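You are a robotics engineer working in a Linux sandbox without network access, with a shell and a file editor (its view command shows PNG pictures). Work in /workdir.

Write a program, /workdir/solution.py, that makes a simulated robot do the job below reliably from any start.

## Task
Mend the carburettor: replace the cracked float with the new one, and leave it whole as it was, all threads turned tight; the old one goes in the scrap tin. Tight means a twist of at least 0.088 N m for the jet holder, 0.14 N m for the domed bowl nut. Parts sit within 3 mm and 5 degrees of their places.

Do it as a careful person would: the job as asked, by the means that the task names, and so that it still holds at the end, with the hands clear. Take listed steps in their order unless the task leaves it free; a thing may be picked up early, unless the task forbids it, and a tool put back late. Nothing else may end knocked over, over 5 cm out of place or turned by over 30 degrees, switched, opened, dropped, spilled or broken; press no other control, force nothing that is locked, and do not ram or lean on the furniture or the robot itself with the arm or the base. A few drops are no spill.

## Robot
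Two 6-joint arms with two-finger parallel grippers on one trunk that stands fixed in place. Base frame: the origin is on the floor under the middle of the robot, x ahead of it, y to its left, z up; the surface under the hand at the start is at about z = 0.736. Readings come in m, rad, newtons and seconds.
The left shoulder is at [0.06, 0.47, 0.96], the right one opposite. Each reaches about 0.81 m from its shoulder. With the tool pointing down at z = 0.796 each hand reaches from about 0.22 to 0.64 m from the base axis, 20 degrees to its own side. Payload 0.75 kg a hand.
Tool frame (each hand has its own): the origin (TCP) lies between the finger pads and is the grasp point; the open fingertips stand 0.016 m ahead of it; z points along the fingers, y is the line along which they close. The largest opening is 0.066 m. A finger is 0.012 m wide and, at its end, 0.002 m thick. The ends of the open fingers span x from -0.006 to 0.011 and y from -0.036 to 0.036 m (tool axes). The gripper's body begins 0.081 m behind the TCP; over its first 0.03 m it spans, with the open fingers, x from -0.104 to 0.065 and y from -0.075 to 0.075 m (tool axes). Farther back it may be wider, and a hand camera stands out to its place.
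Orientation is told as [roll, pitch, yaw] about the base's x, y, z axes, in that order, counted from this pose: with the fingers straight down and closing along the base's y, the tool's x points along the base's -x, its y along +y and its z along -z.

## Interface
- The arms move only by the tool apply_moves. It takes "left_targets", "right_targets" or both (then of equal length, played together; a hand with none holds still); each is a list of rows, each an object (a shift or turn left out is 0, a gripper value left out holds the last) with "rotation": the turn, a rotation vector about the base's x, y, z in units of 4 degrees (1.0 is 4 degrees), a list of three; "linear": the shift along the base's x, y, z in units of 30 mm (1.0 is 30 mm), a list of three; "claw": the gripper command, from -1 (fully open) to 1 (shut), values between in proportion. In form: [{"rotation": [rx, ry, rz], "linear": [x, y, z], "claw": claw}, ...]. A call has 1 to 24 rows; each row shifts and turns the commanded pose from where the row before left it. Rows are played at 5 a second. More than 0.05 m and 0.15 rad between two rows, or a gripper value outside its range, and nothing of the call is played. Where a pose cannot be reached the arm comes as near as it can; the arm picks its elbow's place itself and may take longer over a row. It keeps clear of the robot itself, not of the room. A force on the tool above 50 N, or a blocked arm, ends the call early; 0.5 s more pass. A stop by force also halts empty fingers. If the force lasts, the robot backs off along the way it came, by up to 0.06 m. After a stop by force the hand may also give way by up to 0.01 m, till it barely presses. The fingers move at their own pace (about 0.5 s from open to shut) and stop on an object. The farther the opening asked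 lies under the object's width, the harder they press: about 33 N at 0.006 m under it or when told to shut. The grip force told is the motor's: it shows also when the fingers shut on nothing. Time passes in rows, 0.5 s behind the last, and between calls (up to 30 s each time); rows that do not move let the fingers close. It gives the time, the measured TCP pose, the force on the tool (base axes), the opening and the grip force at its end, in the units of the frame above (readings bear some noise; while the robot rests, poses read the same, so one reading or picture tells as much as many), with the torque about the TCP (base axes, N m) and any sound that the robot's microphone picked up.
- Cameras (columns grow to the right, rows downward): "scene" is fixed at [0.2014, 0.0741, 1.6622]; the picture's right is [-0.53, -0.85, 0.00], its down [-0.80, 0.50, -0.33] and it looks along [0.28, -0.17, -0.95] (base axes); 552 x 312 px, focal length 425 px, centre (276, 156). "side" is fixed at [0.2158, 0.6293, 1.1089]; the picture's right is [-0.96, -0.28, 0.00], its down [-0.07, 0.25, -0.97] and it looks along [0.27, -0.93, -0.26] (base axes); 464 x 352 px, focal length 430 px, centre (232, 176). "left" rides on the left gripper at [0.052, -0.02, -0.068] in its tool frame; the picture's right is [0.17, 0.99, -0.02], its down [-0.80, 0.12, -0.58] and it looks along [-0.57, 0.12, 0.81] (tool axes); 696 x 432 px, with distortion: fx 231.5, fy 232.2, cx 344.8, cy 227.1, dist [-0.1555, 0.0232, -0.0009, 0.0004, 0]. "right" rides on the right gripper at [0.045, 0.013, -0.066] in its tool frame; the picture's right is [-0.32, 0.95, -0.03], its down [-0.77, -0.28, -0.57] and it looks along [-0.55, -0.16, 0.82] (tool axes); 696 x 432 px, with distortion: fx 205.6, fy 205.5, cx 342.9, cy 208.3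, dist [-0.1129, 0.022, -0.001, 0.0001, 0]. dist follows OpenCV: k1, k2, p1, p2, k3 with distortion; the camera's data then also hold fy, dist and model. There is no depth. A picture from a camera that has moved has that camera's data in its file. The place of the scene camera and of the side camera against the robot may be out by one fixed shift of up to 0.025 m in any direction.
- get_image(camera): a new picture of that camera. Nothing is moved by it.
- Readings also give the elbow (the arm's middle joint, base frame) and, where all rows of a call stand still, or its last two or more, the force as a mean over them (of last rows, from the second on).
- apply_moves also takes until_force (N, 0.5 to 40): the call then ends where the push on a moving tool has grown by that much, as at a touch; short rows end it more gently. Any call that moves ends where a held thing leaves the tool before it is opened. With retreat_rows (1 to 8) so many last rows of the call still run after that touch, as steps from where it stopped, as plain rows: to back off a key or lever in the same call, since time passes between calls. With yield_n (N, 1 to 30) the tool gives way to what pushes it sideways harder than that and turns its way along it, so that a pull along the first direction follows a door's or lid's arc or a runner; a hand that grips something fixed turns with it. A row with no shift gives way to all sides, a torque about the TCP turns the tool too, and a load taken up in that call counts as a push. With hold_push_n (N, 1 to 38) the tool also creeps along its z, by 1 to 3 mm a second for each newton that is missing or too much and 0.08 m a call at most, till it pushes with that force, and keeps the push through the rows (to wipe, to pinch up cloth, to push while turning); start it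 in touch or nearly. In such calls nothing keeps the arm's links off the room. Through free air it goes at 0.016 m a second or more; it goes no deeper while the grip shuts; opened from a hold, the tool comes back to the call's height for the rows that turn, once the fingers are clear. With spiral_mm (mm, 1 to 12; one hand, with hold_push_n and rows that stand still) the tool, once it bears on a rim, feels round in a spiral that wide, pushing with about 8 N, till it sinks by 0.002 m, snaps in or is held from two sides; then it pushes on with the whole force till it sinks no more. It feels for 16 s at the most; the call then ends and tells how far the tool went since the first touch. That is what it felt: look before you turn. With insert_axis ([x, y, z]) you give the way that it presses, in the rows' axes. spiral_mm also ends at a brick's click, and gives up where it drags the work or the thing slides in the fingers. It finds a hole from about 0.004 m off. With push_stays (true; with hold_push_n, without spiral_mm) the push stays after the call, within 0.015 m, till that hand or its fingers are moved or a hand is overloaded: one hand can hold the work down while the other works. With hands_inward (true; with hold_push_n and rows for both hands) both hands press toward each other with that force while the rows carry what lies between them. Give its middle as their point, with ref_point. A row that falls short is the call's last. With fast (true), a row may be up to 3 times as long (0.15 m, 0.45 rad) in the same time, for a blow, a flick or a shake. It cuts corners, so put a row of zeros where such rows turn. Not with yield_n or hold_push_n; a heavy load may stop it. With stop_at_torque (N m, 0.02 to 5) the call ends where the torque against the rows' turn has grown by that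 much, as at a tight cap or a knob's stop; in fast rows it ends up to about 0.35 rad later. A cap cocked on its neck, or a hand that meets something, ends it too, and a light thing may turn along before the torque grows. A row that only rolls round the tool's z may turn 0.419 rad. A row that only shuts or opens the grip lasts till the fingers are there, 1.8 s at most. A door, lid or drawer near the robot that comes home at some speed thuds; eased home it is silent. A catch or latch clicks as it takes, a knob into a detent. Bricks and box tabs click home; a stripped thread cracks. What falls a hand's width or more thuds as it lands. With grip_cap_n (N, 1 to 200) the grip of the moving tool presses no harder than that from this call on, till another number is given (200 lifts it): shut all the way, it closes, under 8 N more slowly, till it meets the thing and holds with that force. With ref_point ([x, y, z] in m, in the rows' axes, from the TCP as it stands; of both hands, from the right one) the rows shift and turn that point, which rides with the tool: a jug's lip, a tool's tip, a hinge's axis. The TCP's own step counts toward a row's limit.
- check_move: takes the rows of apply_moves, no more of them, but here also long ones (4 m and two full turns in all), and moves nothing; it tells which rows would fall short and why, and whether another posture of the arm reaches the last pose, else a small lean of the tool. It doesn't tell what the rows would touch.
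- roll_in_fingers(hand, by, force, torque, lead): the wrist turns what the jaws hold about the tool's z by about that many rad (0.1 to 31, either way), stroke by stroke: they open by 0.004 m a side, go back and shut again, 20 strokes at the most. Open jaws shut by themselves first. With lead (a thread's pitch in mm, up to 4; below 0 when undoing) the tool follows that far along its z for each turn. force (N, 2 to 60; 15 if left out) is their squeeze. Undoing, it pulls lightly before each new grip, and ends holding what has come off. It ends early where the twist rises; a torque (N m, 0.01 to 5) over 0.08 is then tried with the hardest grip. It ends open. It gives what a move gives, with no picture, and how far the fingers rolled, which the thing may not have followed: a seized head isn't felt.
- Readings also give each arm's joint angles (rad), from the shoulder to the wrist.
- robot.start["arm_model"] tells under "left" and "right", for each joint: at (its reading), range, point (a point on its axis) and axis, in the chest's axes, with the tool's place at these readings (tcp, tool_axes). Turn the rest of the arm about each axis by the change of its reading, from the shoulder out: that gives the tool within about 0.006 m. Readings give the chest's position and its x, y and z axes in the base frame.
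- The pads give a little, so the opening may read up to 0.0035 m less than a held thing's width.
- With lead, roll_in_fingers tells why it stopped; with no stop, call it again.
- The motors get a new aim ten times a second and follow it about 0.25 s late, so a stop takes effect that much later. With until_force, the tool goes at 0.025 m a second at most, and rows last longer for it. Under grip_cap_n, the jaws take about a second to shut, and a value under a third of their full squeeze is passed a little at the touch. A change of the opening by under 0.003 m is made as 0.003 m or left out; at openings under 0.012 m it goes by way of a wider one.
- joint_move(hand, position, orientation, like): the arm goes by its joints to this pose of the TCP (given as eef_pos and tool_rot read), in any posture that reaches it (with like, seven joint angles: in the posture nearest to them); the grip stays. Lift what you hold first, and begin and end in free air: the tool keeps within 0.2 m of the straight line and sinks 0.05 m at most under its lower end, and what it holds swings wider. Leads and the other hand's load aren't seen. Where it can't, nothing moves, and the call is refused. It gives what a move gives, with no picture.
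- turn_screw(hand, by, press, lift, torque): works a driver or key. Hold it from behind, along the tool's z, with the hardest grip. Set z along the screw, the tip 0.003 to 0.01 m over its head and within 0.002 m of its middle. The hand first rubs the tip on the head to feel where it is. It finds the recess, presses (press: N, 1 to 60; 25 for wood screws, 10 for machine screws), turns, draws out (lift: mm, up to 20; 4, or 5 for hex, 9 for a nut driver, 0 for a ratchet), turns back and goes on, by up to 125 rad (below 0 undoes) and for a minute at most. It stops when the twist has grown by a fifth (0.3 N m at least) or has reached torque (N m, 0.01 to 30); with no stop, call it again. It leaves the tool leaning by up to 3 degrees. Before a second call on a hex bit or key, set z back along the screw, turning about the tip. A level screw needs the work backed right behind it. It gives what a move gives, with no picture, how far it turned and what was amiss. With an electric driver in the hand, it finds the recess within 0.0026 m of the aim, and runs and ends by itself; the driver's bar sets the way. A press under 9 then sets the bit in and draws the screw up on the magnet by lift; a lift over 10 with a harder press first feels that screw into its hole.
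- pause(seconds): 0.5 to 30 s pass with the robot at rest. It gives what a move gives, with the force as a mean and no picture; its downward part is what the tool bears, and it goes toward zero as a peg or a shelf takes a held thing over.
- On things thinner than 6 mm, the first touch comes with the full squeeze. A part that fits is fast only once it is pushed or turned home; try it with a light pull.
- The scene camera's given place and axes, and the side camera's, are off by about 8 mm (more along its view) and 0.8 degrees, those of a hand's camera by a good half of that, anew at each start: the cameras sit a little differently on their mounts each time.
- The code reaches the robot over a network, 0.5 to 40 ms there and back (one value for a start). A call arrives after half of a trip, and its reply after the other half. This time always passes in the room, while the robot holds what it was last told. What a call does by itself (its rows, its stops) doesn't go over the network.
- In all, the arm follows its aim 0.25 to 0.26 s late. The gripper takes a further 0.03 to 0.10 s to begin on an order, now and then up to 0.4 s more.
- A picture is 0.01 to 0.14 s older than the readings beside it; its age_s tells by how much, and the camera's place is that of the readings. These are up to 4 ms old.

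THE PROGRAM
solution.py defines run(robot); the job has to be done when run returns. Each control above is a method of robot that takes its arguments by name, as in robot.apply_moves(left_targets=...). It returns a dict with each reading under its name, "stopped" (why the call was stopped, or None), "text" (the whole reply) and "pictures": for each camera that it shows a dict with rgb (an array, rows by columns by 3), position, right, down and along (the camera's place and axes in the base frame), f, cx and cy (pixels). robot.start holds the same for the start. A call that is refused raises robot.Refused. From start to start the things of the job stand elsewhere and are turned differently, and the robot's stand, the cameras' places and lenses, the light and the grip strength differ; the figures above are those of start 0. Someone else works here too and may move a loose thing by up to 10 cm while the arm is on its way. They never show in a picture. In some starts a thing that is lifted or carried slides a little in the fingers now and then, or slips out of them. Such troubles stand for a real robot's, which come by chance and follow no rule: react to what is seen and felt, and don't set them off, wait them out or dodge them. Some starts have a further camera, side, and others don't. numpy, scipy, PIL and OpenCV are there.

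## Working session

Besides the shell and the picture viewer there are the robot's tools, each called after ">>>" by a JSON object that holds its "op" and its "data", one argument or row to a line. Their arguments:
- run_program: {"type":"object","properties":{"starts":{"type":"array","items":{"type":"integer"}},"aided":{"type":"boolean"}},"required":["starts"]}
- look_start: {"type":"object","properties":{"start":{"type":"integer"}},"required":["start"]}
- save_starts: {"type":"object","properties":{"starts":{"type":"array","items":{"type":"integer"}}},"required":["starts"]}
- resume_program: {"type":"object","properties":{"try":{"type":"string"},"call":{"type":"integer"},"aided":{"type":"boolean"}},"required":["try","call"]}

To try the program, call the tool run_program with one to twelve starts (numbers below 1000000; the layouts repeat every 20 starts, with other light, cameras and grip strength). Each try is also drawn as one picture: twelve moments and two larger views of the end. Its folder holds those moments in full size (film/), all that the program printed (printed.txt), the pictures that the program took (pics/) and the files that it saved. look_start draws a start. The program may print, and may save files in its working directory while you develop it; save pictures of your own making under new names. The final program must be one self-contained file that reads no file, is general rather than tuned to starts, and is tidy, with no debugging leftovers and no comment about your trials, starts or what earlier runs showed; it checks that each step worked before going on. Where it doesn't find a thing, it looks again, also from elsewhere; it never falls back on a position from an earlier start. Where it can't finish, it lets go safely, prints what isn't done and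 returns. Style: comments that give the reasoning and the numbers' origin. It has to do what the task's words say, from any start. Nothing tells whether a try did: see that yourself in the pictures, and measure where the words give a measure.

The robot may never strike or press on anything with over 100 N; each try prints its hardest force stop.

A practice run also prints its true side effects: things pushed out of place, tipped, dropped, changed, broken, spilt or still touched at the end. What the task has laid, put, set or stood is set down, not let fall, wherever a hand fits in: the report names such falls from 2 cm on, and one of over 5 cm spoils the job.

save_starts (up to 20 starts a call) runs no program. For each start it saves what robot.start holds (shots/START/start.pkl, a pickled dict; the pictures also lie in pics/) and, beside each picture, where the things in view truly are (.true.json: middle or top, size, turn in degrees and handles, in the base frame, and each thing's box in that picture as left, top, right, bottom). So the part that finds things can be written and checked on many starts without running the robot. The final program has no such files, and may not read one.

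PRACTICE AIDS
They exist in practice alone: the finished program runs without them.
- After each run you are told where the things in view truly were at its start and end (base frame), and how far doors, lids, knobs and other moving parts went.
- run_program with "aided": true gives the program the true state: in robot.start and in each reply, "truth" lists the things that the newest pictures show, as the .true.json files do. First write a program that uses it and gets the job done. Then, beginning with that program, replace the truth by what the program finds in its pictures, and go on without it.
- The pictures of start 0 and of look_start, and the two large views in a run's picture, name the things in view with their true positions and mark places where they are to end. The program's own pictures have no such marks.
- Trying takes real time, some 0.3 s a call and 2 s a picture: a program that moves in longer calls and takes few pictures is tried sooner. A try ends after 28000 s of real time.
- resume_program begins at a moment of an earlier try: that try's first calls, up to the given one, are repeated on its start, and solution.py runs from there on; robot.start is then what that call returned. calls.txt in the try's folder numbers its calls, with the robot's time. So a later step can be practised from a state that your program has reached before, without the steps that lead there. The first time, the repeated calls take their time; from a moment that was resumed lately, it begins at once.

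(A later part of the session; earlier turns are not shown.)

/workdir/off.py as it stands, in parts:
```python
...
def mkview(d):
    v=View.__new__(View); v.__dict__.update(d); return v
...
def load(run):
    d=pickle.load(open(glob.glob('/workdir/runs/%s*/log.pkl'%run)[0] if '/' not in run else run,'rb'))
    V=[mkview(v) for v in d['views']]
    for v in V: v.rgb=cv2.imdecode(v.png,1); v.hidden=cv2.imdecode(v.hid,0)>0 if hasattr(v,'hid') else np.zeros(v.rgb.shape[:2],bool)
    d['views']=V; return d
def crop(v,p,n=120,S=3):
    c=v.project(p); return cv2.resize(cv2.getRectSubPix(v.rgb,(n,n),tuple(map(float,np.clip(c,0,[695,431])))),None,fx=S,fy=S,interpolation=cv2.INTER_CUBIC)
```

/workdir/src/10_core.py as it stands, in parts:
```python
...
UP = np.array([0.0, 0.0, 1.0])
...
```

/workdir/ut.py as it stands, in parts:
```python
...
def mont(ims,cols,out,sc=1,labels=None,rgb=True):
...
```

```bash
cd /workdir && sed -n 520,840p src/60_job.py
```

```text
        arm.release(max(part.opening, arm.width + 0.008))
        DEV.st(arm, line, "released")  #dev
        arm.creep(arm.within_reach(np.r_[line[:2], top + 0.008], R, 0.25), R, step=0.004, limit=8)

    def let_go(self, arm, part, on):
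        """Take the pressure off first, or the opening fingers would drag the part."""
        arm.bear(1)
        part.place, part.on = arm.p.copy(), on
        self.rise(arm, part)

    def set_down(self, arm, part, lean, on):
        DEV.mark("set " + part.name)  #dev
        if on == "tin":
            self.locate_tin(arm, part, lean)
        place = self.tin + UP * TIN_FLOOR * self.mm if on == "tin" else self.parking_spot(arm, part, lean)
        R = self.stance(arm, part, place, lean)[1]
        self.travel(arm, place + UP * (0.035 if on == "tin" else 0.022), R)
        DEV.snap(arm)  #dev
        if arm.creep(place - 0.014 * UP, R):
            raise Trouble("nothing took the %s's weight" % part.name)
        DEV.st(arm, place, "down")  #dev
        self.let_go(arm, part, on)
        DEV.snap(arm)  #dev

    def pick_up(self, arm, part, lean):
        DEV.mark("pick " + part.name)  #dev
        was = part.place
        if not self.look_for(arm, part, lean) or norm(part.place - was) > 0.02 or part.axis[2] < 1:
            raise Mishap("the %s has been moved" % part.name)
        R = self.stance(arm, part, part.place, lean)[1]
        self.travel(arm, part.place + UP * (part.height + 0.015), R, FULL_OPENING)
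        self.sight_again(arm, part, 0.55)
        self.grasp(arm, part, R)
        arm.creep(arm.p + 0.008 * UP, R, step=0.004, limit=8)

    def stand_up(self, arm, part):
        """Take a part that has fallen over, or into a tight spot, with the hand leaning;
        then set it down at a free spot, leaning whichever way brings it nearest to upright."""
        DEV.mark("stand " + part.name)  #dev
        any_way = np.radians(np.arange(0, 360, 30))
        headings = any_way if part.axis[2] else any_way[::6] + np.arctan2(*part.axis[1::-1])
        R = self.slant(arm, part, part.place, headings, -UP, part.axis)[1]
        if self.strain(arm, part, part.place, R) > 10:
            raise Trouble("the fallen %s cannot be reached" % part.name)
        middle, across = part.place + part.middle(part.axis), part.width if part.axis[2] > 0 else 2 * part.radius
        goal = middle + R @ [-0.003, 0, 0.004]              # the part's middle well on the pads
        self.travel(arm, goal + UP * (part.radius + 0.015), R, across + 0.016)
        if not arm.creep(goal, R):
            arm.bear(0)
        arm.grip(min(part.squeeze, 10))
        DEV.st(arm, goal, "gripped", R[2, 0])  #dev
        if not 0.75 < arm.width / across < 1.25:
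            raise Mishap("the fingers missed the %s" % part.name)
        part.place, axis = middle, part.axis @ arm.R
        arm.carry(part)
        DEV.snap(arm)  #dev
        _, R, spot = min(((*self.slant(arm, part, spot, any_way, axis, UP), spot)
                          for spot in self.free_spots(arm, part)[::20]), key=lambda way: round(way[0], 1))
        self.travel(arm, spot + UP * (part.radius + 0.025), R)
        if arm.creep(spot - 0.01 * UP, R):
            raise Trouble("nothing took the %s's weight" % part.name)
        DEV.st(arm, spot, "down", arm.R @ axis)  #dev
        # Let go while still on its edge, it would fall back; dragged along, it swings on over between the fingers.
        for _ in range(3 if R[2] @ axis < 0.7 else 0):
            arm.bear(4)
            arm.nudge(-0.007 * unit(R @ axis * LEVEL), R)
        arm.bear(0)
        DEV.snap(arm)  #dev
        part.place = np.r_[arm.p[:2], spot[2]]
        arm.release(FULL_OPENING)
        arm.creep(arm.p + UP * 2 * part.radius, R, step=0.004, limit=8)

    # ------------------------------------------------------------ on and off the stud

    def draw_off(self, arm, R):
        above = self.foot + UP * (STUD_TOP * self.mm + 0.01)
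        free = arm.creep(above, R, step=0.003, limit=4.5)
        DEV.st(arm, above, "drawn", free)  #dev
        DEV.snap(arm)  #dev
        return free

    def take_off(self, arm, part, lean):
        DEV.mark("take " + part.name)  #dev
        R, part.home = arm.attitude(self.foot, 0.0, lean), False
        part.place = np.r_[self.foot[:2], part.place[2]]
        if part.turns:
            return self.unscrew(arm, part)
        self.grasp(arm, part, R)
        for angle in (0.6, -1.2, 1.2, -1.2, 0.6):
            if self.draw_off(arm, R):
                return
            arm.bear(-2)            # a part that binds on the stud comes loose when twisted under a light pull
            if not lean:
                arm.roll(angle)
                R = arm.upright()
        self.thread_on(arm, part, R)
        self.let_go(arm, part, "stud")
        raise Mishap("the %s sticks on the stud" % part.name)

    def thread_on(self, arm, part, R):
        """Lower the held part over the stud till it rests on its seat, or a nut on its thread.

        Sliding it about would drag the loose body or tip the part in the fingers. So where it lands too high
        it is lifted again, and tried at the likeliest spot that the landings so far have not ruled out."""
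        goal = self.seat(part) + UP * part.turns * PITCH
        spots = level_grid(goal[:2] - 0.004, goal[:2] + 0.004, 0.0004, goal[2]).reshape(-1, 3)
        chance = np.exp(-norm((spots - goal) @ R * [1, 1.5, 1]) / 0.0012)     # the fingers centre it along their y
        for _ in range(8):
            spot, above_tip = spots[chance.argmax()], self.table + STUD_TOP * self.mm + 0.004
            if arm.p[2] > above_tip + 0.002:
                arm.creep(np.r_[spot[:2], above_tip], R)
            arm.settle(np.r_[spot[:2], arm.p[2]], R, 0.0004)
            arm.creep(spot - 0.005 * UP, R, step=0.0015 if part.hold else 0.001)
            DEV.st(arm, goal, "contact", (spot - goal) * 1e3)  #dev
            DEV.snap(arm)  #dev
            # Left standing on the stud's tip the domed nut is only 2.5 mm too high; the other parts 5 mm or more.
            if arm.p[2] < goal[2] + (0.002 if part.name == "domed nut" else 0.003):
                return True
            chance *= 1 - 0.97 * np.exp(-(norm((spots - arm.p) * LEVEL) / 0.0016) ** 4)     # the holes' slack
            arm.bear(0)
            arm.creep(arm.p + 0.003 * UP, R, limit=8)
        return False

    def put_on(self, arm, part, lean):
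        DEV.mark("put " + part.name)  #dev
        R = arm.attitude(self.foot, 2.6 if part.turns else 0.0, lean)       # wound back for a long first stroke
        self.travel(arm, arm.within_reach(self.foot + UP * (STUD_TOP * self.mm + 0.016), R, 0.2), R)
        if part.held:
            self.look_in_hand(arm, part)
        DEV.snap(arm)  #dev
        if not self.thread_on(arm, part, R):
            raise Mishap("the %s did not go over the stud" % part.name)
        if part.turns:
            self.screw_down(arm, part)
        else:
            self.let_go(arm, part, "stud")
        part.home = True

    # ------------------------------------------------------------ threads

    def regrip(self, arm, part, end, squeeze, back=0.0):
        """Open, roll by whole sixths toward one end (+1, -1) of the wrist's range, centre and grip again."""
        strayed, R = norm((arm.p - self.foot) * LEVEL), arm.upright()
        if strayed > 0.0035:                # the loose body may have been dragged along: look where it is now
            DEV.note("strayed", strayed * 1e3)  #dev
            self.rise(arm, part)
            self.locate_body(arm)
            part.place = np.r_[self.foot[:2], part.place[2]]
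            arm.glide(arm.p, R)
            arm.release(part.opening + 0.004)
            arm.creep(part.place + UP * part.hold, R)
        arm.release(part.opening + 0.004)
        arm.roll(end * SIXTH * np.floor((ROLL_END - end * arm.aim[5]) / SIXTH), fast=True)
        arm.refresh()
        goal = part.place + UP * part.hold - back * arm.upright()[:, 0]
        arm.settle(goal, arm.upright(), 0.0008)
        arm.steady()
        arm.grip(squeeze)
        DEV.st(arm, goal, "regrip")  #dev
        if abs(arm.width - part.width) > 0.004:
            raise Mishap("the fingers missed the %s" % part.name)

    def face_flats(self, arm, part):
        """Feel the hexagon's width at three angles and turn the fingers to where it is least."""
        widths = []
        for _ in range(3):
            arm.grip(10)
            widths.append(arm.width)
            arm.release(part.opening)
            arm.roll(SIXTH / 3)
        widest = np.angle(np.dot(widths, np.exp(2j * np.pi * np.arange(3) / 3))) / 6
        DEV.note("flats", np.array(widths) * 1e3, widest)  #dev
        arm.roll(widest - SIXTH / 2)

    def unscrew(self, arm, part):
        arm.release(part.opening)
        arm.creep(part.place + UP * part.hold, arm.upright())
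        arm.steady()
        self.face_flats(arm, part)
        turns, start, free = 0.0, part.place[2], self.seat(part)[2] + part.turns * PITCH
        while turns < part.turns + 4:
            self.regrip(arm, part, 1, part.squeeze if turns else HARD_GRIP)
            arm.bear(1 if turns else 8)         # keeps the loose body from turning along while the thread breaks free
            before = arm.q[5]
            arm.roll(-ROLL_END - arm.aim[5])
            turns += (before - arm.q[5]) / (2 * np.pi)
            part.place[2] = min(start + turns * PITCH, free)
            DEV.st(arm, self.seat(part), "undone", turns)  #dev
            arm.bear(1)
            if turns > part.turns + 0.9:
                arm.carry(part)
                DEV.snap(arm)  #dev
                if self.draw_off(arm, arm.upright()):
                    return
                arm.bear(0)
                arm.carry(None)
        raise Mishap("the %s does not come off" % part.name)

    def screw_down(self, arm, part):
        """Run the nut down its thread, in short steps near the end, till the twist rises; then tighten it."""
        turns, twists, start = 0.0, [], self.seat(part)[2] + part.turns * PITCH
        while turns < part.turns + 3:
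            snug, eased = False, None
            while arm.aim[5] < ROLL_END - 0.2 and not snug:
                if eased is None or norm((arm.p - eased) * LEVEL) > 0.002:
                    arm.bear(5)                             # gripping off centre, the hand has to circle the stud
                    eased = arm.p
                step = min(0.4 if turns < part.turns - 1.5 else 0.14, ROLL_END - 0.1 - arm.aim[5])
                arm.roll(step)
                turns += step / (2 * np.pi)
                twists.append(arm.moment[2])
                idle = np.median(twists)                    # what the wrist's own friction reads
                snug = len(twists) > 4 and twists[-1] > idle + 0.06 and arm.twist() > idle + 0.05
            DEV.st(arm, self.seat(part), "snug" if snug else "done up", turns, np.array(twists[-4:]) - idle)  #dev
            if arm.load and part.name == "domed nut" and arm.p[2] > start + 0.0014:
                raise Mishap("the domed nut did not take its thread")
            part.place, part.on = self.seat(part) + UP * max(part.turns - turns, 0) * PITCH, "stud"
            arm.carry(None)
            arm.bear(1)
            if snug and self.tighten(arm, part, idle):
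                return self.rise(arm, part)
            self.regrip(arm, part, -1, part.squeeze, PAD_MIDDLE / 2 * (turns > part.turns - 1))
        raise Mishap("the %s does not get tight" % part.name)

    def tighten(self, arm, part, idle):
        """Turn on till three readings in a row average 0.11 N m past the figure asked (one is good to 0.02).
        It is done briskly and pressing down, because the loose body creeps round for as long as the twist lasts."""
        self.regrip(arm, part, -1, HARD_GRIP, PAD_MIDDLE)
        arm.bear(12)
        twists, reached = [0.0, 0.0], 0.0
        while reached < part.torque + 0.11 and len(twists) < (22 if reached > 0.04 else 10):
            arm.roll(0.04, rest=0)                          # the twist grows by 0.008 N m for each degree
            twists.append(arm.moment[2] - idle)
            reached = max(reached, np.mean(twists[-3:]))
        DEV.note("twists", np.array(twists[2:]))  #dev
        DEV.st(arm, self.seat(part), "tight")  #dev
        arm.bear(1)
        DEV.snap(arm)  #dev
        return reached > part.torque + 0.05

    # ------------------------------------------------------------ the steps

    def back_off(self, part):
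        """Get the hand out of a mishap: put down what it still holds, else just open and rise."""
        arm = self.working
        lean = np.arcsin(norm(arm.R[:2, 2]))
        for _ in range(3):
            with contextlib.suppress(Mishap):
                if not arm.load:
                    return self.rise(arm, part)
                if norm((arm.p - self.foot) * LEVEL) < 0.03:
                    arm.bear(0)
                    if not self.draw_off(arm, arm.R):
                        return self.let_go(arm, part, "stud")
                return self.set_down(arm, part, lean if lean > 0.05 else 0.0, "table")
        raise Trouble("the %s hand cannot get clear of the %s" % (arm.side, part.name))

    def move(self, name, to):
        """Bring a part to the table, the tin or the stud, and see that it is there; go on from wherever it is."""
        part, reason = self.parts[name], "the %s does not stay in its place" % name
        for _ in range(12):
            self.locate_body(self.main)
            goals = {"table": [], "tin": [self.tin], "stud": [self.seat(part)]}[to]
            arm, lean = self.route(part, [part.place] + goals)
            if arm is not self.main or lean:
                self.locate_body(arm, lean)
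            cramped = self.stance(arm, part, part.place, lean)[0] > lean + 1.5
            upset = part.on == "table" and (part.axis[2] < 1 or cramped)
            try:
                if upset:
                    self.stand_up(arm, part)
                else:
                    (self.take_off if part.on == "stud" else self.pick_up)(arm, part, lean)
                    if to == "stud":
                        self.put_on(arm, part, lean)
                    else:
                        self.set_down(arm, part, lean, to)
            except Mishap as mishap:
                reason, upset = str(mishap), True
                DEV.note("MISHAP", reason, arm.p * 1e3)  #dev
                DEV.snap(arm)  #dev
                self.back_off(part)
            self.track_down(arm, part, lean, upset)
            if part.on == to and {"table": part.axis[2] == 1, "tin": True, "stud": part.home}[to]:
                return
        raise Trouble(reason)

    def finish(self):
        """Lower whatever is still held till something takes its weight, let go, and take the hands away."""
        arm = self.working
        if arm and arm.load:
            arm.creep(np.r_[arm.p[:2], self.table - 0.01], arm.R)
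            self.let_go(arm, arm.load, None)
        if arm:
            arm.release(FULL_OPENING)
        self.withdraw()


OUTER_PARTS = ["domed nut", "washer", "bowl", "jet holder", "baffle"]
STEPS = ([(name, "table") for name in OUTER_PARTS] + [("cracked float", "tin"), ("new float", "stud")]
         + [(name, "stud") for name in reversed(OUTER_PARTS)])


def run(robot):
    job, to_do = Job(robot), list(STEPS)
    try:
        job.survey()
        while to_do:
            DEV.checkpoint(job, len(STEPS) - len(to_do))  #dev
            job.move(*to_do[0])
            to_do.pop(0)
    except (Trouble, robot.Refused) as trouble:
        print("Stopped: %s. Not done: %s." % (trouble, ", ".join("%s to the %s" % step for step in to_do)))
        DEV.note(_tb.format_exc())  #dev
    try:
        job.finish()
    except (Trouble, robot.Refused) as trouble:
        print("The hands are not clear: %s." % trouble)
    DEV.note("END", len(to_do))  #dev
```

```bash
cd /workdir && cat src/40_vision.py src/50_parts.py; sed -n 258,272p src/60_job.py
```

```text
# ---------------------------------------------------------------- finding things

# Slices through a finger, measured in the hand camera: z, least x, greatest x, thickness.
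FINGER = [(0.0155, -0.003, 0.009, 0.005), (0.0, -0.008, 0.014, 0.016), (-0.02, -0.014, 0.019, 0.030),
          (-0.04, -0.020, 0.024, 0.040), (-0.06, -0.026, 0.026, 0.045)]


def tint(view, a, b):
    """Log ratio of two colour channels: it does not change with the light's strength."""
    return np.log((view.rgb[..., a] + np.float32(12)) / (view.rgb[..., b] + np.float32(12)))


def contrasts(rgb):
    """Log brightness and two tints; the tints count more, because shadows do not change them."""
    red, green, blue = np.moveaxis(np.log(rgb + np.float32(12)), 2, 0)
    return np.dstack([green, 2.5 * (red - green), 2.5 * (blue - green)])


def sample(image, pixels):
    pixels = np.asarray(pixels, np.float32)
    return cv2.remap(image, pixels, None, cv2.INTER_LINEAR, borderValue=(np.nan,) * 4)


def laid(views, images, grid):
    """The views' mean of some measure over a grid of points, and how many views see each point."""
    layers = np.array([sample(np.where(v.hidden, np.float32(np.nan), i), v.project(grid)) for v, i in zip(views, images)])
    seen = np.isfinite(layers).sum(0)
    return (np.nansum(layers, 0) / np.maximum(seen, 1)).astype(np.float32), seen


def ring_mean(image, inner, outer):
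    reach = np.arange(-int(outer), int(outer) + 1)
    radius = np.hypot(reach[:, None], reach)
    kernel = ((radius >= inner) & (radius <= outer)).astype(np.float32)
    return cv2.filter2D(image, -1, kernel / kernel.sum())


def find_carburettor(views, table):
    """The washer's place: a warm spot (brass, red) amid bare steel, 0.137 m above a blue foot."""
    step, low, high = 0.002, (0.2, -0.35), (0.62, 0.35)
    warmth = [tint(view, 0, 2) for view in views]
    blue, _ = laid(views, [np.clip(-w / 0.25, 0, 1) for w in warmth], level_grid(low, high, step, table + 0.01))
    best = (0, None)
    for z in table + np.arange(0.119, 0.156, 0.006):
        grid = level_grid(low, high, step, z)
        warm, seen = laid(views, [np.clip(w, 0.1, 1.0) for w in warmth], grid)
        spot = np.maximum(ring_mean(warm, 0, 0.009 / step) - ring_mean(warm, 0.015 / step, 0.022 / step), 0)
        score = spot * np.minimum(ring_mean(blue, 0.02 / step, 0.05 / step) / 0.1, 1) * (seen >= 3)
        if score.max() > best[0]:
            best = score.max(), grid.reshape(-1, 3)[score.argmax()]
            DEV.score(score)  #dev
    return best


def best_rectangle(image, grid, allowed, size, weight):
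    """Score, centre and yaw of the rectangle that fits a plan best; weight is told the distance outside its sides."""
    step, best = grid[1, 0, 0] - grid[0, 0, 0], (-1, None, 0)
    reach = step * int((norm(size) / 2 + 0.012) / step)
    cells = level_grid((-reach, -reach), (reach + step / 2,) * 2, step, 0)
    for yaw in np.radians(np.arange(0, 180, 3)):
        kernel = weight(outside(cells, 0, yaw, size))
        score = np.where(allowed, cv2.filter2D(image, -1, kernel / np.abs(kernel).sum()), -1)
        if score.max() > best[0]:
            best = score.max(), grid.reshape(-1, 3)[score.argmax()], yaw
    return best


def outside(points, centre, yaw, size):
    """How far points lie outside a rectangle (negative within)."""
    return (np.abs((points - centre) @ turn(UP * yaw)) - size / 2)[..., :2].max(-1)


def find_tin(views, centre, radius, size):
    """Score (up to 1), centre and yaw of the red rectangle within radius of centre."""
    redness = [tint(view, 0, 1) for view in views]
    # Most of a picture is wood, and the tin's tint is 0.3 or more above the wood's.
    wood = np.percentile(np.hstack([red[~view.hidden][::20] for red, view in zip(redness, views)]), 65)
    redness = [np.clip((red - np.float32(wood + 0.2)) / 0.1, -1, 1) for red in redness]
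    grid = level_grid(centre[:2] - radius - 0.08, centre[:2] + radius + 0.08, 0.002, centre[2])
    # Under the tin, the pictures are red both at the foot's and at the rim's height.
    red = np.minimum(laid(views, redness, grid)[0], laid(views, redness, grid + UP * size[2])[0])
    return best_rectangle(red, grid, norm(grid - centre) <= radius, size,
                          lambda beyond: np.where(beyond < 0, 1.0, -0.5 * (beyond < 0.01)))


class Plan:
    """The table seen from straight above, pieced together from one hand's views."""

    STEP = 0.002

    def __init__(self, views, level):
        self.views, self.grid = views, level_grid((0.1, -0.75), (0.7, 0.75), self.STEP, level)
        layers = np.sort([sample(np.where(view.hidden[..., None], np.float32(np.nan), view.rgb),
                                 view.project(self.grid)) for view in views], axis=0)
        # A brightish one of the views at each point is free of the arm's moving shadow.
        rgb = np.take_along_axis(layers, np.isfinite(layers).sum(0, keepdims=True) * 3 // 5, 0)[0]
        self.colour = contrasts(cv2.medianBlur(np.nan_to_num(rgb).astype(np.uint8), 7))     # without the planks' seams

    def board(self, near, size):
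        """Centre, yaw and size of the parts board, found by its outline."""
        outline = np.minimum(norm(cv2.morphologyEx(self.colour, cv2.MORPH_GRADIENT, np.ones((3, 3)))) / 0.16, 1)
        _, centre, yaw = best_rectangle(outline, self.grid, norm(self.grid - near) < 0.2, size,
                                        lambda beyond: np.where(abs(beyond) < 0.003, 1.0, -0.3 * (abs(beyond) < 0.012)))
        return centre, yaw, size

    def room(self):
        """Points of the table, a centimetre apart, and how far each is from its edge and from all that is not wood."""
        # The top is where the views agree on the grain; the 17 cells of that test reach past its edge.
        agreed = blur(np.sort(grain(self.views, self.grid)[2], axis=0)[-2] > 0.45, 4) > 0.5
        regions = ndimage.label(ndimage.binary_erosion(agreed, iterations=12))[0]
        largest = regions == np.bincount(regions[regions > 0]).argmax()
        top = cv2.fillConvexPoly(np.zeros(largest.shape, np.uint8), cv2.convexHull(cv2.findNonZero(np.uint8(largest))), 1)
        odd = blur(self.colour, 2) - np.median(self.colour[largest], axis=0)
        wood = (top > 0) & (odd[..., 0] < 0.4) & (norm(odd[..., 1:]) < 0.3)
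        room = ndimage.distance_transform_edt(np.pad(wood, 1))[1:-1, 1:-1] * self.STEP
        return self.grid[::5, ::5], room[::5, ::5]


def circles(rings, count=36):
    """Points of level circles given as (radius, height)."""
    angle = np.arange(count) * 2 * np.pi / count
    return np.vstack([np.c_[r * np.cos(angle), r * np.sin(angle), np.full(count, h)] for r, h in rings])


def cover(view, solids):
    """Mask of what convex solids, given by their corners, hide in a view."""
    mask = np.zeros(view.rgb.shape[:2], np.uint8)
    for corners in solids:
        pixels = view.project(corners)
        pixels = pixels[pixels[:, 0] > -999].round().astype(np.int32)
        if len(pixels) > 2:
            cv2.fillConvexPoly(mask, cv2.convexHull(pixels), 1)
    return mask > 0


def finger_solids(width):
    """The two fingers in the tool frame, as short pieces because the lens bends straight edges."""
    slices = [np.array([(x, side * (width / 2 + y), z) for x in (x0, x1) for y in (-0.0005, thick)])
              for side in (-1, 1) for z, x0, x1, thick in FINGER]
    return [np.vstack(slices[n:n + 2]) for n in range(len(slices)) if (n + 1) % len(FINGER)]


def measure(view, quality):
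    """A picture of one quality, scaled so that a clear edge is a step of about 1."""
    red, green, blue = np.moveaxis(np.log(blur(view.rgb, 0.6) + 12), 2, 0)
    image = {"red": lambda: (red - green) / 0.3,
             "brass": lambda: ((red + green) / 2 - blue) / 0.4,
             "not red": lambda: (2 * green - red - blue) / 0.6,
             "grey": lambda: (blue - red) / 0.2,
             "light": lambda: blue / 0.4,
             "dark": lambda: -red / 0.4,
             "any": lambda: contrasts(blur(view.rgb, 0.6)) / 0.4}[quality]()
    image[view.hidden] = np.nan
    return image


ROUND = circles([(1, 0)], 48)


def silhouette(view, centres, rings, facing):
    """For solids of stacked rings at these centres: the outline's points and whether each one is used.

    facing is the range of the cosine between a point's outward direction and the way to the camera.
    """
    radius, height = np.transpose(rings)
    to_camera = view.C - centres
    toward = to_camera @ ROUND.T
    growth = to_camera[:, 2, None, None] / (to_camera[:, 2, None, None] - height)
    ring = np.argmax(growth * radius - (growth - 1) * toward[:, :, None], axis=2)
    points = centres[:, None] + radius[ring][:, :, None] * ROUND + height[ring][:, :, None] * UP
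    cosine = toward / (norm(to_camera[:, :2])[:, None] + 1e-9)
    return points, (cosine >= facing[0]) & (cosine <= facing[1])


def search(views, rims, centre, radius, step=0.0012):
    """Places within radius of centre, and how well the rims fit the pictures there (0 to 1)."""
    places = level_grid(centre[:2] - radius, centre[:2] + radius, step, centre[2]).reshape(-1, 3)
    places = places[norm(places - centre) <= radius]
    total, count = np.zeros((2, len(places)))
    for view, (rings, quality, facing) in itertools.product(views, rims):
        image = measure(view, quality)
        for some in np.array_split(np.arange(len(places)), len(places) // 8000 + 1):
            points, used = silhouette(view, places[some], rings, facing)
            points, used, outward = points[:, ::2], used[:, ::2], ROUND[::2] * 1.2 * step
            fall = sample(image, view.project(points - outward)) - sample(image, view.project(points + outward))
            fall = np.where(used, np.clip(norm(fall) - 0.15 if fall.ndim == 3 else fall, -1, 1), np.nan)
            total[some] += np.nansum(fall, 1) / np.maximum(used.sum(1), 1)
            count[some] += np.isfinite(fall).sum(1) / np.maximum(used.sum(1), 1)
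    return places, total / np.maximum(count, len(rims) * max(0.7, 0.3 * len(views)))


def fit(views, rims, centre, spread, reach=0.003):
    """Move and widen the rims till they lie where the pictures fall off most steeply.

    spread tells how well x, y, z and the radius are known beforehand.
    Gives the centre and the share of the visible outline that lies on an edge.
    """
    images = [[measure(view, quality) for _, quality, _ in rims] for view in views]
    x, spread = np.zeros(4), np.array(spread)
    for narrowing in (1, 0.7, 0.5, 0.35, 0.35):
        rows = []
        for view, pictures in zip(views, images):
            pixel = norm(centre - view.C) / view.K[0, 0]
            span = max(2.5, narrowing * reach / pixel)
            along = np.arange(-span - 1, span + 1.01, 0.125) * pixel
            for (rings, _, facing), image in zip(rims, pictures):
                (points,), (used,) = silhouette(view, (centre + x[:3])[None], rings, facing)
                line = sample(image, view.project(points[:, None] + (x[3] + along)[:, None] * ROUND[:, None]))
                fall = line[:, :-16] - line[:, 16:]
                fall = norm(fall) if fall.ndim == 3 else fall
                used = used & np.isfinite(fall[:, fall.shape[1] // 2])
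                fall = np.nan_to_num(fall)
                edge = along[fall.argmax(1) + 8]
                sight = view.C - points
                J = np.c_[ROUND[:, :2], -np.sum(sight * ROUND, 1) / sight[:, 2], np.ones(len(ROUND))]
                rows.append(np.c_[J / pixel, (edge + J @ x) / pixel, np.clip(fall.max(1) / 0.6, 0, 1),
                                  np.full(len(J), 0.4 * span)][used])
                DEV.rim(view, points[used], ROUND[used], x[3], edge[used], fall.max(1)[used], narrowing)  #dev
        rows = np.vstack(rows)
        J, (seen, strength, tolerance) = rows[:, :4], rows[:, 4:].T
        for _ in range(4):
            weight = (strength / (1 + ((seen - J @ x) / tolerance) ** 2)) ** 2
            x = np.linalg.solve(J.T * weight @ J + np.diag(spread ** -2.0), J.T * weight @ seen)
    DEV.fitted(x)  #dev
    return centre + x[:3], np.sum((np.abs(seen - J @ x) < 1.5) & (strength > 0.4)) / max(len(J), 8)


def outline(view, image, solid, places):
    """How well the outline of a convex solid, given by its corners about a place, fits at each of some close places."""
    middle = solid.mean(0)
    hull = cv2.convexHull(np.float32(view.project(places.mean(0) + solid)))[:, 0]
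    way = np.r_[0, norm(np.roll(hull, -1, 0) - hull).cumsum() + 1e-6]
    edge = np.transpose([np.interp(np.arange(32) / 32 * way[-1], way[:-1], part, period=way[-1]) for part in hull.T])
    outward = 1.3 * unit((np.roll(edge, -1, 0) - np.roll(edge, 1, 0))[:, ::-1] * [1, -1] + 1e-9)
    pixels = view.project(places + middle)[:, None] + edge - view.project(places.mean(0) + middle)
    fall = sample(image, pixels - outward) - sample(image, pixels + outward)
    fall = np.clip(norm(fall) - 0.15 if fall.ndim == 3 else fall, -1, 1)
    return np.nansum(fall, 1) / np.maximum(np.isfinite(fall).sum(1), 0.6 * len(edge))
# ---------------------------------------------------------------- the carburettor's parts

# Sizes in mm at full scale, measured in the hand cameras; heights count from the carburettor's foot.
# The whole set is some percent larger or smaller at each start: the washer's height tells the factor.
WASHER_MIDDLE, STUD_TOP, NUT_TOP = 136.5, 146, 153.3
TIN_SIZE, TIN_FLOOR, BOARD_SIZE = np.array([105, 95, 25]), 4, np.array([218, 168, 8])

# A rim is (stacked rings as (radius, height), the quality that falls off outward, the arc that is used).
ALL, NEAR, FAR = (-1, 1), (-0.2, 1), (-1, 0.15)
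GASKET = [([(29.7, 85)], "dark", NEAR), ([(25.5, 89.5)], "light", NEAR)]
WASHER_EDGE = [([(10.3, -1.5), (10.3, 1.5)], "red", (-0.6, 1))]
STUD_RINGS = [(3, 137), (3, 144), (2.2, 145)]
FLOAT_RINGS = [(22, 0), (22.6, 1.5), (22.6, 15.5), (22, 17)]
BAFFLE_RINGS = [(18.8, 0), (18.8, 2.5)]
BOWL_RINGS = [(28.5, 0), (27.2, 40), (23.5, 44.5), (19.5, 46.3), (5.8, 50)]
WASHER_RINGS = [(10.3, 0), (10.3, 3)]
BOWL_HOLE, FLOAT_HOLE = ([(3.3, 50)], "dark", ALL), ([(8.2, 15.3)], "dark", ALL)

# seat: height of the underside when fitted. width: across the gripped faces. hold: fingertips above the
# underside. rest: the same where they come to rest beside the part. squeeze: N (the floats are thin and hollow).
# turns: of its thread till it is free. torque: N m, the task's least figure. held: what shows between the fingers.
# proof: the least score of its first rim when it sits right (a washer that hangs askew still scores 0.6).
PARTS = {
    "domed nut": dict(seat=138, height=15, radius=8, width=14, hold=3, squeeze=20, turns=5.5, torque=0.14,
                      rims=[([(7.4, 0), (7.4, 9.3), (5, 12.8), (1.8, 14.8)], "brass", ALL)]),
    "washer": dict(seat=135, height=3, radius=10.4, width=20.8, hold=0, squeeze=10, proof=0.8, falls="",
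                   rims=[(WASHER_RINGS, "red", ALL)], held=[(WASHER_RINGS, "red", NEAR)]),
    "bowl": dict(seat=85, height=50, radius=28.5, width=56, hold=16, squeeze=20, falls="side over",
                 rims=[(BOWL_RINGS, "any", ALL), BOWL_HOLE], held=[BOWL_HOLE]),
    "jet holder": dict(seat=117.5, height=9.3, radius=9.6, width=16.8, hold=3.5, squeeze=20, turns=4, torque=0.088,
                       rims=[([(8.8, 0), (8.8, 9.3)], "brass", ALL), ([(5, 9.3)], "dark", ALL)]),
    "baffle": dict(seat=107.5, height=10, radius=18.8, width=15.5, hold=4.5, rest=2.5, squeeze=20, falls="over", bore=5.2,
                   rims=[(BAFFLE_RINGS, "any", ALL), (BAFFLE_RINGS, "grey", ALL)],
                   held=[(BAFFLE_RINGS, "dark", (0.7, 1))]),
    "cracked float": dict(seat=88.5, height=17, radius=22.6, width=45.2, hold=8, squeeze=8,
                          rims=[(FLOAT_RINGS, "any", ALL), FLOAT_HOLE]),
    "new float": dict(seat=88.5, height=17, radius=22.6, width=45.2, hold=8, squeeze=8,
                      rims=[(FLOAT_RINGS[2:], "light", ALL), FLOAT_HOLE], held=[FLOAT_HOLE]),
}


def scaled(rims, mm):
    return [(np.array(rings) * mm, quality, facing) for rings, quality, facing in rims]


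class Part:
    """A part in metres; place is the middle of its underside, on what holds it, home whether it is refitted."""

    def __init__(self, name, mm, seat, height, radius, width, hold, squeeze, rims,
                 held=(), falls="side", bore=0, rest=0, turns=0, torque=0, proof=0.55):
        self.name, self.squeeze, self.turns, self.torque, self.proof = name, squeeze, turns, torque, proof
        self.seat, self.height, self.radius, self.width = seat * mm, height * mm, radius * mm, width * mm
        self.hold, self.rest, self.small = hold * mm, rest * mm, hold < 5
        self.rims, self.held = scaled(rims, mm), scaled(held, mm)
        self.shape = np.array(FLOAT_RINGS) * mm if "float" in name else self.rims[0][0]
        self.falls, self.bore = falls, bore * mm
        self.opening = min(self.width + 0.014, FULL_OPENING)
        self.place, self.axis, self.on, self.home = None, UP, "stud", False

    def ways_to_lie(self, count):
        """Where its own top may point after a fall: up, down, or count level directions."""
        return [UP] + [-UP] * ("over" in self.falls) + list(circles([(1, 0)], count)) * ("side" in self.falls)

    def middle(self, axis):
        return UP * (self.height if axis[2] else self.width) / 2

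    def solids(self, axis):
        """Corners of its outline and of its bore's upper edge, about the point that it lies on."""
        corners = circles(self.shape, 24) - UP * self.height / 2
        corners = self.middle(axis) + corners @ turn(np.cross(UP, axis) * np.pi / 2).T * (axis[2] or 1)
        return [corners] + [circles([(self.bore, self.height)])] * bool(self.bore)
        part.place = place

    def sight_fallen(self, views, part, centre, radius):
        """Score, place and axis of a part that may lie on any face, searched in tiles of 3 cm."""
        views, found = [self.hide_body(view, 0.7) for view in views], []
        images = [measure(view, part.rims[0][1]) for view in views]
        tiles = level_grid(centre[:2] - radius, centre[:2] + radius + 0.001, 0.03, 0).reshape(-1, 3)
        ways, step = (12, 0.0012) if radius else (24, 0.0005)
        for axis, level, tile in itertools.product(part.ways_to_lie(ways), self.levels(), tiles):
            grid = level_grid(tile[:2] - 0.015, tile[:2] + 0.015, step, level)
            places = grid.reshape(-1, 3)
            fits = np.mean([[outline(view, image, solid, places).reshape(grid.shape[:2])
                             for view, image in zip(views, images)] for solid in part.solids(axis)], axis=0)
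            # The views may disagree on the place by 2 mm, which must not count against the shape.
            scores = (0.85 * ndimage.maximum_filter(fits, (1, 9, 9)) + 0.15 * fits).mean(0).ravel()
```

```bash
cd /workdir && ls runs | tail -20; ls -la runs/029_start215 runs/029_start209; cat runs/029_start215/printed.txt | tail; tail -5 runs/029_start215/calls.txt; grep -n -E "^.*(== pick jet|seen|MISHAP)" runs/029_start209/notes.txt | tail -40; cat build.py; cat dev*.py 2>/dev/null | head -120
```

```text
024_start119
025_start101
025_start102
025_start112
025_start113
026_start102
027_start102
028_start102
029_start200
029_start201
029_start203
029_start205
029_start208
029_start209
029_start211
029_start214
029_start215
029_start216
029_start217
029_start218
runs/029_start209:
total 52260
drwxr-xr-x   4 agent agent     4096 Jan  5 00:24 .
drwxr-xr-x 102 agent agent     4096 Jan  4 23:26 ..
-rw-r--r--   1 agent agent    59922 Jan  1  1970 calls.txt
drwxr-xr-x   2 agent agent     4096 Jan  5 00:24 film
-rw-r--r--   1 agent agent  1487634 Jan  1  1970 film.png
-rw-r--r--   1 agent agent 51805880 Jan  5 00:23 log.pkl
-rw-r--r--   1 agent agent    17625 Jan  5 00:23 notes.txt
drwxr-xr-x   2 agent agent    20480 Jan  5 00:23 pics
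-rw-r--r--   1 agent agent      135 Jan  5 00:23 printed.txt
-rw-r--r--   1 agent agent    97582 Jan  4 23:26 solution.py

runs/029_start215:
total 52968
drwxr-xr-x   4 agent agent     4096 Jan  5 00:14 .
drwxr-xr-x 102 agent agent     4096 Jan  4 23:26 ..
-rw-r--r--   1 agent agent    54598 Jan  1  1970 calls.txt
drwxr-xr-x   2 agent agent     4096 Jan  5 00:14 film
-rw-r--r--   1 agent agent  1433308 Jan  1  1970 film.png
-rw-r--r--   1 agent agent 52610137 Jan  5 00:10 log.pkl
drwxr-xr-x   2 agent agent    20480 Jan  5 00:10 pics
-rw-r--r--   1 agent agent      135 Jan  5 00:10 printed.txt
-rw-r--r--   1 agent agent    97582 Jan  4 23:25 solution.py
Stopped: the jet holder has been moved. Not done: jet holder to the stud, bowl to the stud, washer to the stud, domed nut to the stud.
2192 2965.2 s apply_moves
2193 2965.2 s get_image
2194 2966.6 s apply_moves
2195 2968.8 s apply_moves
2196 2970.0 s joint_move
266:1967 seen [-0.8   0.36 -0.  ] 0.4637 0.5489
269:1989 seen [ 0.67  0.79 -0.  ] 0.491
270:1989 MISHAP the jet holder has been moved [ 360.   -330.35  773.29]
273:2001 seen [-0.05  0.46 -0.  ] 0.477 0.5581
274:2001 seen [-0.04  0.49 -0.  ] 0.4737 0.5657
279:2038 == pick jet holder
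280:2044 seen [-0.91  0.18 -0.  ] 0.4665 0.5568
281:2044 seen [-0.92  0.19 -0.  ] 0.4623 0.5403
284:2070 seen [-0.13  0.36 -0.  ] 0.5179
285:2070 MISHAP the jet holder has been moved [ 357.12 -330.37  771.45]
288:2081 seen [-0.55 -0.01 -0.  ] 0.4603 0.5624
289:2081 seen [-0.55 -0.02 -0.  ] 0.462 0.5711
294:2114 == pick jet holder
295:2120 seen [-0.83  0.02 -0.  ] 0.439 0.5338
296:2120 seen [-0.83 -0.01 -0.  ] 0.4376 0.529
299:2145 seen [ 0.3   0.62 -0.  ] 0.472
300:2145 MISHAP the jet holder has been moved [ 358.27 -329.21  771.57]
303:2156 seen [-0.43  0.46 -0.  ] 0.4346 0.55
304:2156 seen [-0.42  0.47 -0.  ] 0.4357 0.5496
309:2191 == pick jet holder
310:2197 seen [-1.03  0.38 -0.  ] 0.5046 0.5907
311:2197 seen [-1.02  0.4  -0.  ] 0.497 0.5839
314:2219 seen [-0.27  0.64 -0.  ] 0.451
315:2219 MISHAP the jet holder has been moved [ 358.95 -329.48  772.87]
318:2231 seen [-1.2   0.57 -0.  ] 0.4273 0.5165
319:2231 seen [-1.23  0.56 -0.  ] 0.4253 0.5166
324:2265 == pick jet holder
325:2271 seen [-0.72  0.5  -0.  ] 0.4673 0.578
326:2271 seen [-0.73  0.53 -0.  ] 0.4763 0.5691
329:2295 seen [ 0.05  0.63 -0.  ] 0.4587
330:2295 MISHAP the jet holder has been moved [ 359.81 -329.83  773.18]
333:2307 seen [-0.49  0.13 -0.  ] 0.4261 0.536
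334:2307 seen [-0.47  0.16 -0.  ] 0.4261 0.5306
339:2339 == pick jet holder
340:2345 seen [-0.68 -0.2  -0.  ] 0.4118 0.524
341:2345 seen [-0.7  -0.21 -0.  ] 0.4163 0.5215
344:2368 seen [ 0.22  0.36 -0.  ] 0.4864
345:2368 MISHAP the jet holder has been moved [ 357.93 -329.55  773.46]
348:2381 seen [-0.66 -0.18 -0.  ] 0.4281 0.5347
349:2381 seen [-0.69 -0.16 -0.  ] 0.4276 0.5414
import sys,glob,re
mode=sys.argv[1]
files=sorted(glob.glob('/workdir/src/*.py'))
s=''.join(open(f).read()+'\n' for f in files)
if mode=='final':
    s=''.join(l for l in s.splitlines(True) if not l.rstrip().endswith('#dev'))
    s=re.sub(r'\n{4,}','\n\n\n',s).rstrip()+'\n'; assert 'DEV' not in s
else:
    for f in sys.argv[2:]:
        if f.endswith('.py'): s+='\n'+open(f).read(); continue
        import pickle,base64,numpy as np
        run,key=(f.split(':')+['state'])[:2]
        d=pickle.load(open(glob.glob('/workdir/runs/%s*/log.pkl'%run)[0],'rb'))['data']; S=dict(d[key]); st=dict(d.get('start0',d['start']))
        st['pictures']={k:{**p,'rgb':np.zeros((2,2,3),np.uint8)} for k,p in st['pictures'].items()}; S['start']=st
        s+='\nSTATE=%r\n'%base64.b64encode(pickle.dumps(S))
    s=open('/workdir/dev_head.py').read()+s+open('/workdir/dev_tail.py').read()
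compile(s,'s','exec'); open('/workdir/solution.py','w').write(s); print(len(s.splitlines()),'lines')
import pickle as _pk, traceback as _tb, time as _time, base64 as _b64, zlib as _zl
class _Dev:
    def __init__(s): s.calls=[]; s.views=[]; s.notes=[]; s.data={}; s.tag=''
    def __getattr__(s,k): return lambda *a,**k:None
    def note(s,*a):
        import numpy as np
        with np.printoptions(suppress=True,precision=2,linewidth=200):
            s.notes.append('%4d '%len(s.calls)+' '.join(('%.4g'%x if isinstance(x,float) else str(x)) for x in a))
    def view(s,v,arm): v.call=len(s.calls); v.tag=s.tag; v.side=arm.side; v.p=arm.tcp; v.pt=arm.p; v.Rt=arm.R; v.width=arm.width; v.load=arm.load and arm.load.name; s.views.append(v)
    def snap(s,arm):
        if 'truth' not in s.data['start']: return
        arm.look(); T=[o for o in s.calls[-1]['reply'].get('truth',[]) if 'centre' in o]; key=s.tag.split()[-1]
        s.note('     T',*['%s %s y%.0f t%s'%(o['name'][-9:],[round(x*1e3) for x in o['centre']],o['yaw'],o.get('tilt')) for o in T if o['name'].endswith('body') or key in o['name'].replace('bowl nut','nut').replace('float bowl','bowl')])
    def st(s,a,c,*x):
        f1=lambda v,k=1,n=1:'['+' '.join('%.*f'%(n,x*k) for x in v)+']'
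        s.note(*x,f1(a.p-c,1e3),'w%.1f'%(a.width*1e3),'F%.0f'%a.force[2],a.reply.get('sound',''))
    def checkpoint(s,job,n):
        def flat(o): return {k:v for k,v in o.__dict__.items() if k not in('robot','kin','reply','load','arms','parts','main','working','last_round')}
        s.keep('cp%d'%n,_pk.loads(_pk.dumps(dict(n=n,job=flat(job),arms=[(flat(a),a.kin.origin) for a in job.arms],parts={k:flat(p) for k,p in job.parts.items()},main=job.arms.index(job.main),working=job.arms.index(job.working)))))
        s.note('CP',n)
    def mark(s,t): s.tag=t; s.note('==',t)
    def keep(s,k,v): s.data[k]=v
    def took(s,arm):
        if s.calls and hasattr(arm,"aim"): s.calls[-1].update(side=arm.side,p=arm.p,R=arm.R,q=arm.q,w=arm.width,g=arm.squeeze,f=arm.force,m=arm.moment,lead=arm.kin.pose(arm.aim)[0]-arm.kin.pose(arm.motors)[0],lag=arm.aim-arm.motors)
    def dump(s):
        import cv2
        V=[{**{k:x for k,x in v.__dict__.items() if k not in('rgb','hidden')},'hid':cv2.imencode('.png',v.hidden.astype('uint8'))[1],'png':cv2.imencode('.jpg',v.rgb,[cv2.IMWRITE_JPEG_QUALITY,98,cv2.IMWRITE_JPEG_SAMPLING_FACTOR,cv2.IMWRITE_JPEG_SAMPLING_FACTOR_444])[1]} for v in s.views]
        _pk.dump(dict(calls=s.calls,views=V,data=s.data),open('log.pkl','wb')); open('notes.txt','w').write('\n'.join(s.notes)+'\n')
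DEV=_Dev()
class _Robot:
    def __init__(s,r): s._r=r; s.start=r.start; s.Refused=r.Refused; DEV.keep('start',dict(r.start))
    def __getattr__(s,k):
        def f(**a):
            r=getattr(s._r,k)(**a)
            DEV.calls.append(dict(name=k,tag=DEV.tag,args={x:(len(y) if x.endswith('targets') else y) for x,y in a.items()},reply={x:y for x,y in r.items() if x!='pictures'}))
            return r
        return f

_run=run
def run(robot):
    try: _run(_Robot(robot))
    except Exception: DEV.note(_tb.format_exc()); print(_tb.format_exc().splitlines()[-1])
    finally: DEV.dump()
```

```bash
cd /workdir && ls -la runs/029_*/log.pkl; wc -l runs/029_*/calls.txt; for r in 200 215 209; do tail -1 runs/029_start$r/calls.txt; ls runs/029_start$r/pics | wc -l; done; cat off.py; cat ut.py; df -h . | tail -1; nproc; free -g
```

```text
-rw-r--r-- 1 agent agent 50339000 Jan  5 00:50 runs/029_start200/log.pkl
-rw-r--r-- 1 agent agent 43454075 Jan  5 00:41 runs/029_start201/log.pkl
-rw-r--r-- 1 agent agent 43288126 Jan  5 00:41 runs/029_start203/log.pkl
-rw-r--r-- 1 agent agent 37840890 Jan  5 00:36 runs/029_start205/log.pkl
-rw-r--r-- 1 agent agent 42641807 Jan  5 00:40 runs/029_start208/log.pkl
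-rw-r--r-- 1 agent agent 51805880 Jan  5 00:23 runs/029_start209/log.pkl
-rw-r--r-- 1 agent agent 42084182 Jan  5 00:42 runs/029_start211/log.pkl
-rw-r--r-- 1 agent agent 58934477 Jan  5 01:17 runs/029_start214/log.pkl
-rw-r--r-- 1 agent agent 52610137 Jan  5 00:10 runs/029_start215/log.pkl
-rw-r--r-- 1 agent agent 42424544 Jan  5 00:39 runs/029_start216/log.pkl
-rw-r--r-- 1 agent agent 51069936 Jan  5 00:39 runs/029_start217/log.pkl
-rw-r--r-- 1 agent agent 64833688 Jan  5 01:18 runs/029_start218/log.pkl
  3197 runs/029_start200/calls.txt
  3183 runs/029_start201/calls.txt
  3028 runs/029_start203/calls.txt
  2798 runs/029_start205/calls.txt
  3023 runs/029_start208/calls.txt
  2403 runs/029_start209/calls.txt
  2966 runs/029_start211/calls.txt
  4040 runs/029_start214/calls.txt
  2196 runs/029_start215/calls.txt
  2965 runs/029_start216/calls.txt
  2758 runs/029_start217/calls.txt
  4182 runs/029_start218/calls.txt
 36739 total
3197 3925.5 s joint_move
334
2196 2970.0 s joint_move
548
2403 3456.3 s joint_move
530
import glob,pickle,sys,time,types
src=''.join(open(f).read() for f in sorted(glob.glob('/workdir/src/*.py')))
class _D:
    def __getattr__(s,k): return lambda *a,**k:None
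DEV=_D()
exec(compile(src,'SRC','exec'))
from ut import *
np.set_printoptions(suppress=True,linewidth=200,precision=2)
def mkview(d):
    v=View.__new__(View); v.__dict__.update(d); return v
def truth(t): return {o['name']:o for o in t if 'centre' in o}
def load(run):
    d=pickle.load(open(glob.glob('/workdir/runs/%s*/log.pkl'%run)[0] if '/' not in run else run,'rb'))
    V=[mkview(v) for v in d['views']]
    for v in V: v.rgb=cv2.imdecode(v.png,1); v.hidden=cv2.imdecode(v.hid,0)>0 if hasattr(v,'hid') else np.zeros(v.rgb.shape[:2],bool)
    d['views']=V; return d
def crop(v,p,n=120,S=3):
    c=v.project(p); return cv2.resize(cv2.getRectSubPix(v.rgb,(n,n),tuple(map(float,np.clip(c,0,[695,431])))),None,fx=S,fy=S,interpolation=cv2.INTER_CUBIC)
import cv2,numpy as np
def mont(ims,cols,out,sc=1,labels=None,rgb=True):
    o=[]
    for k,im in enumerate(ims):
        im=np.clip(im,0,255).astype(np.uint8)
        if im.ndim==2: im=np.dstack([im]*3)
        im=np.ascontiguousarray(im[:,:,::-1] if rgb else im)
        if sc!=1: im=cv2.resize(im,None,fx=sc,fy=sc,interpolation=cv2.INTER_CUBIC if sc>1 else cv2.INTER_AREA)
        if labels is not None: cv2.putText(im,str(labels[k]),(3,12),0,0.42,(0,255,255),1)
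        o.append(im)
    H=max(i.shape[0] for i in o); W=max(i.shape[1] for i in o)
    M=np.zeros(((len(o)+cols-1)//cols*H,cols*W,3),np.uint8)
    for k,i in enumerate(o): M[k//cols*H:k//cols*H+i.shape[0],k%cols*W:k%cols*W+i.shape[1]]=i
    cv2.imwrite(out,M)
def plot(series,W=1300,H=200,title=''):
    im=np.full((H,W,3),255,np.uint8); S=[np.asarray(s,float) for s in series]
    lo=min(np.nanmin(s) for s in S); hi=max(np.nanmax(s) for s in S)+1e-9
    cols=[(0,0,0),(220,0,0),(0,150,0),(0,0,220),(200,120,0),(150,0,150)]
    for s,c in zip(S,cols):
        p=np.c_[50+np.arange(len(s))/max(1,len(s)-1)*(W-55),H-6-(s-lo)/(hi-lo)*(H-12)]
        cv2.polylines(im,[(p*16).astype(np.int32)],False,c,1,cv2.LINE_AA,4)
    cv2.putText(im,'%.1f'%hi,(0,14),0,.4,(0,0,0)); cv2.putText(im,'%.1f'%lo,(0,H-4),0,.4,(0,0,0)); cv2.putText(im,title,(0,H//2),0,.4,(0,0,0)); im[-1]=180
    return im
/dev/vda        252G  7.8G   74G  10% /
2
               total        used        free      shared  buff/cache   available
Mem:               3           0           3           0           0           3
Swap:              0           0           0
```

```bash
cd /workdir && cat > t_j.py <<'E'
from off import *
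ims=[];lab=[]
for run in sys.argv[1:]:
    d=pickle.load(open('/workdir/runs/%s/log.pkl'%run,'rb'))
    print(run,len(d['calls']),len(d['views']),d['data'].keys())
    V=[v for v in d['views'] if v['tag']=='pick jet holder'][:8]
    S=d['data']['cp8']; p=S['parts']['jet holder']['place']
    for v in V:
        v=mkview(v); v.rgb=cv2.imdecode(v.png,1)
        ims.append(crop(v,p+UP*0.005,70,3)); lab.append('%s %d'%(run[-3:],v.call))
mont(ims,8,'o.png',labels=lab)
E
python3 t_j.py 029_start215 029_start209 029_start200 029_start201
```

```text
Traceback (most recent call last):
  File "/workdir/t_j.py", line 4, in <module>
    d=pickle.load(open('/workdir/runs/%s/log.pkl'%run,'rb'))
EOFError: Ran out of input
```

View /workdir/o.png

```text
The path /workdir/o.png does not exist. Please provide a valid path.
```

```bash
cd /workdir && du -sh runs/029_start215 runs/029_start209 runs/029_start218; python3 t_j.py 029_start209 029_start200 029_start201; ls runs/029_start215/pics | tail -5
```

```text
161M	runs/029_start215
155M	runs/029_start209
169M	runs/029_start218
029_start209 2403 261 dict_keys(['start', 'cp0', 'cp1', 'cp2', 'cp3', 'cp4', 'cp5', 'cp6', 'cp7', 'cp8'])
029_start200 3197 163 dict_keys(['start', 'cp0', 'cp1', 'cp2', 'cp3', 'cp4', 'cp5', 'cp6', 'cp7', 'cp8', 'cp9', 'cp10', 'cp11'])
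029_start201 3183 180 dict_keys(['start', 'cp0', 'cp1', 'cp2', 'cp3', 'cp4', 'cp5', 'cp6', 'cp7', 'cp8', 'cp9', 'cp10', 'cp11'])
960_right.png
964_right.json
964_right.png
967_right.json
967_right.png
```

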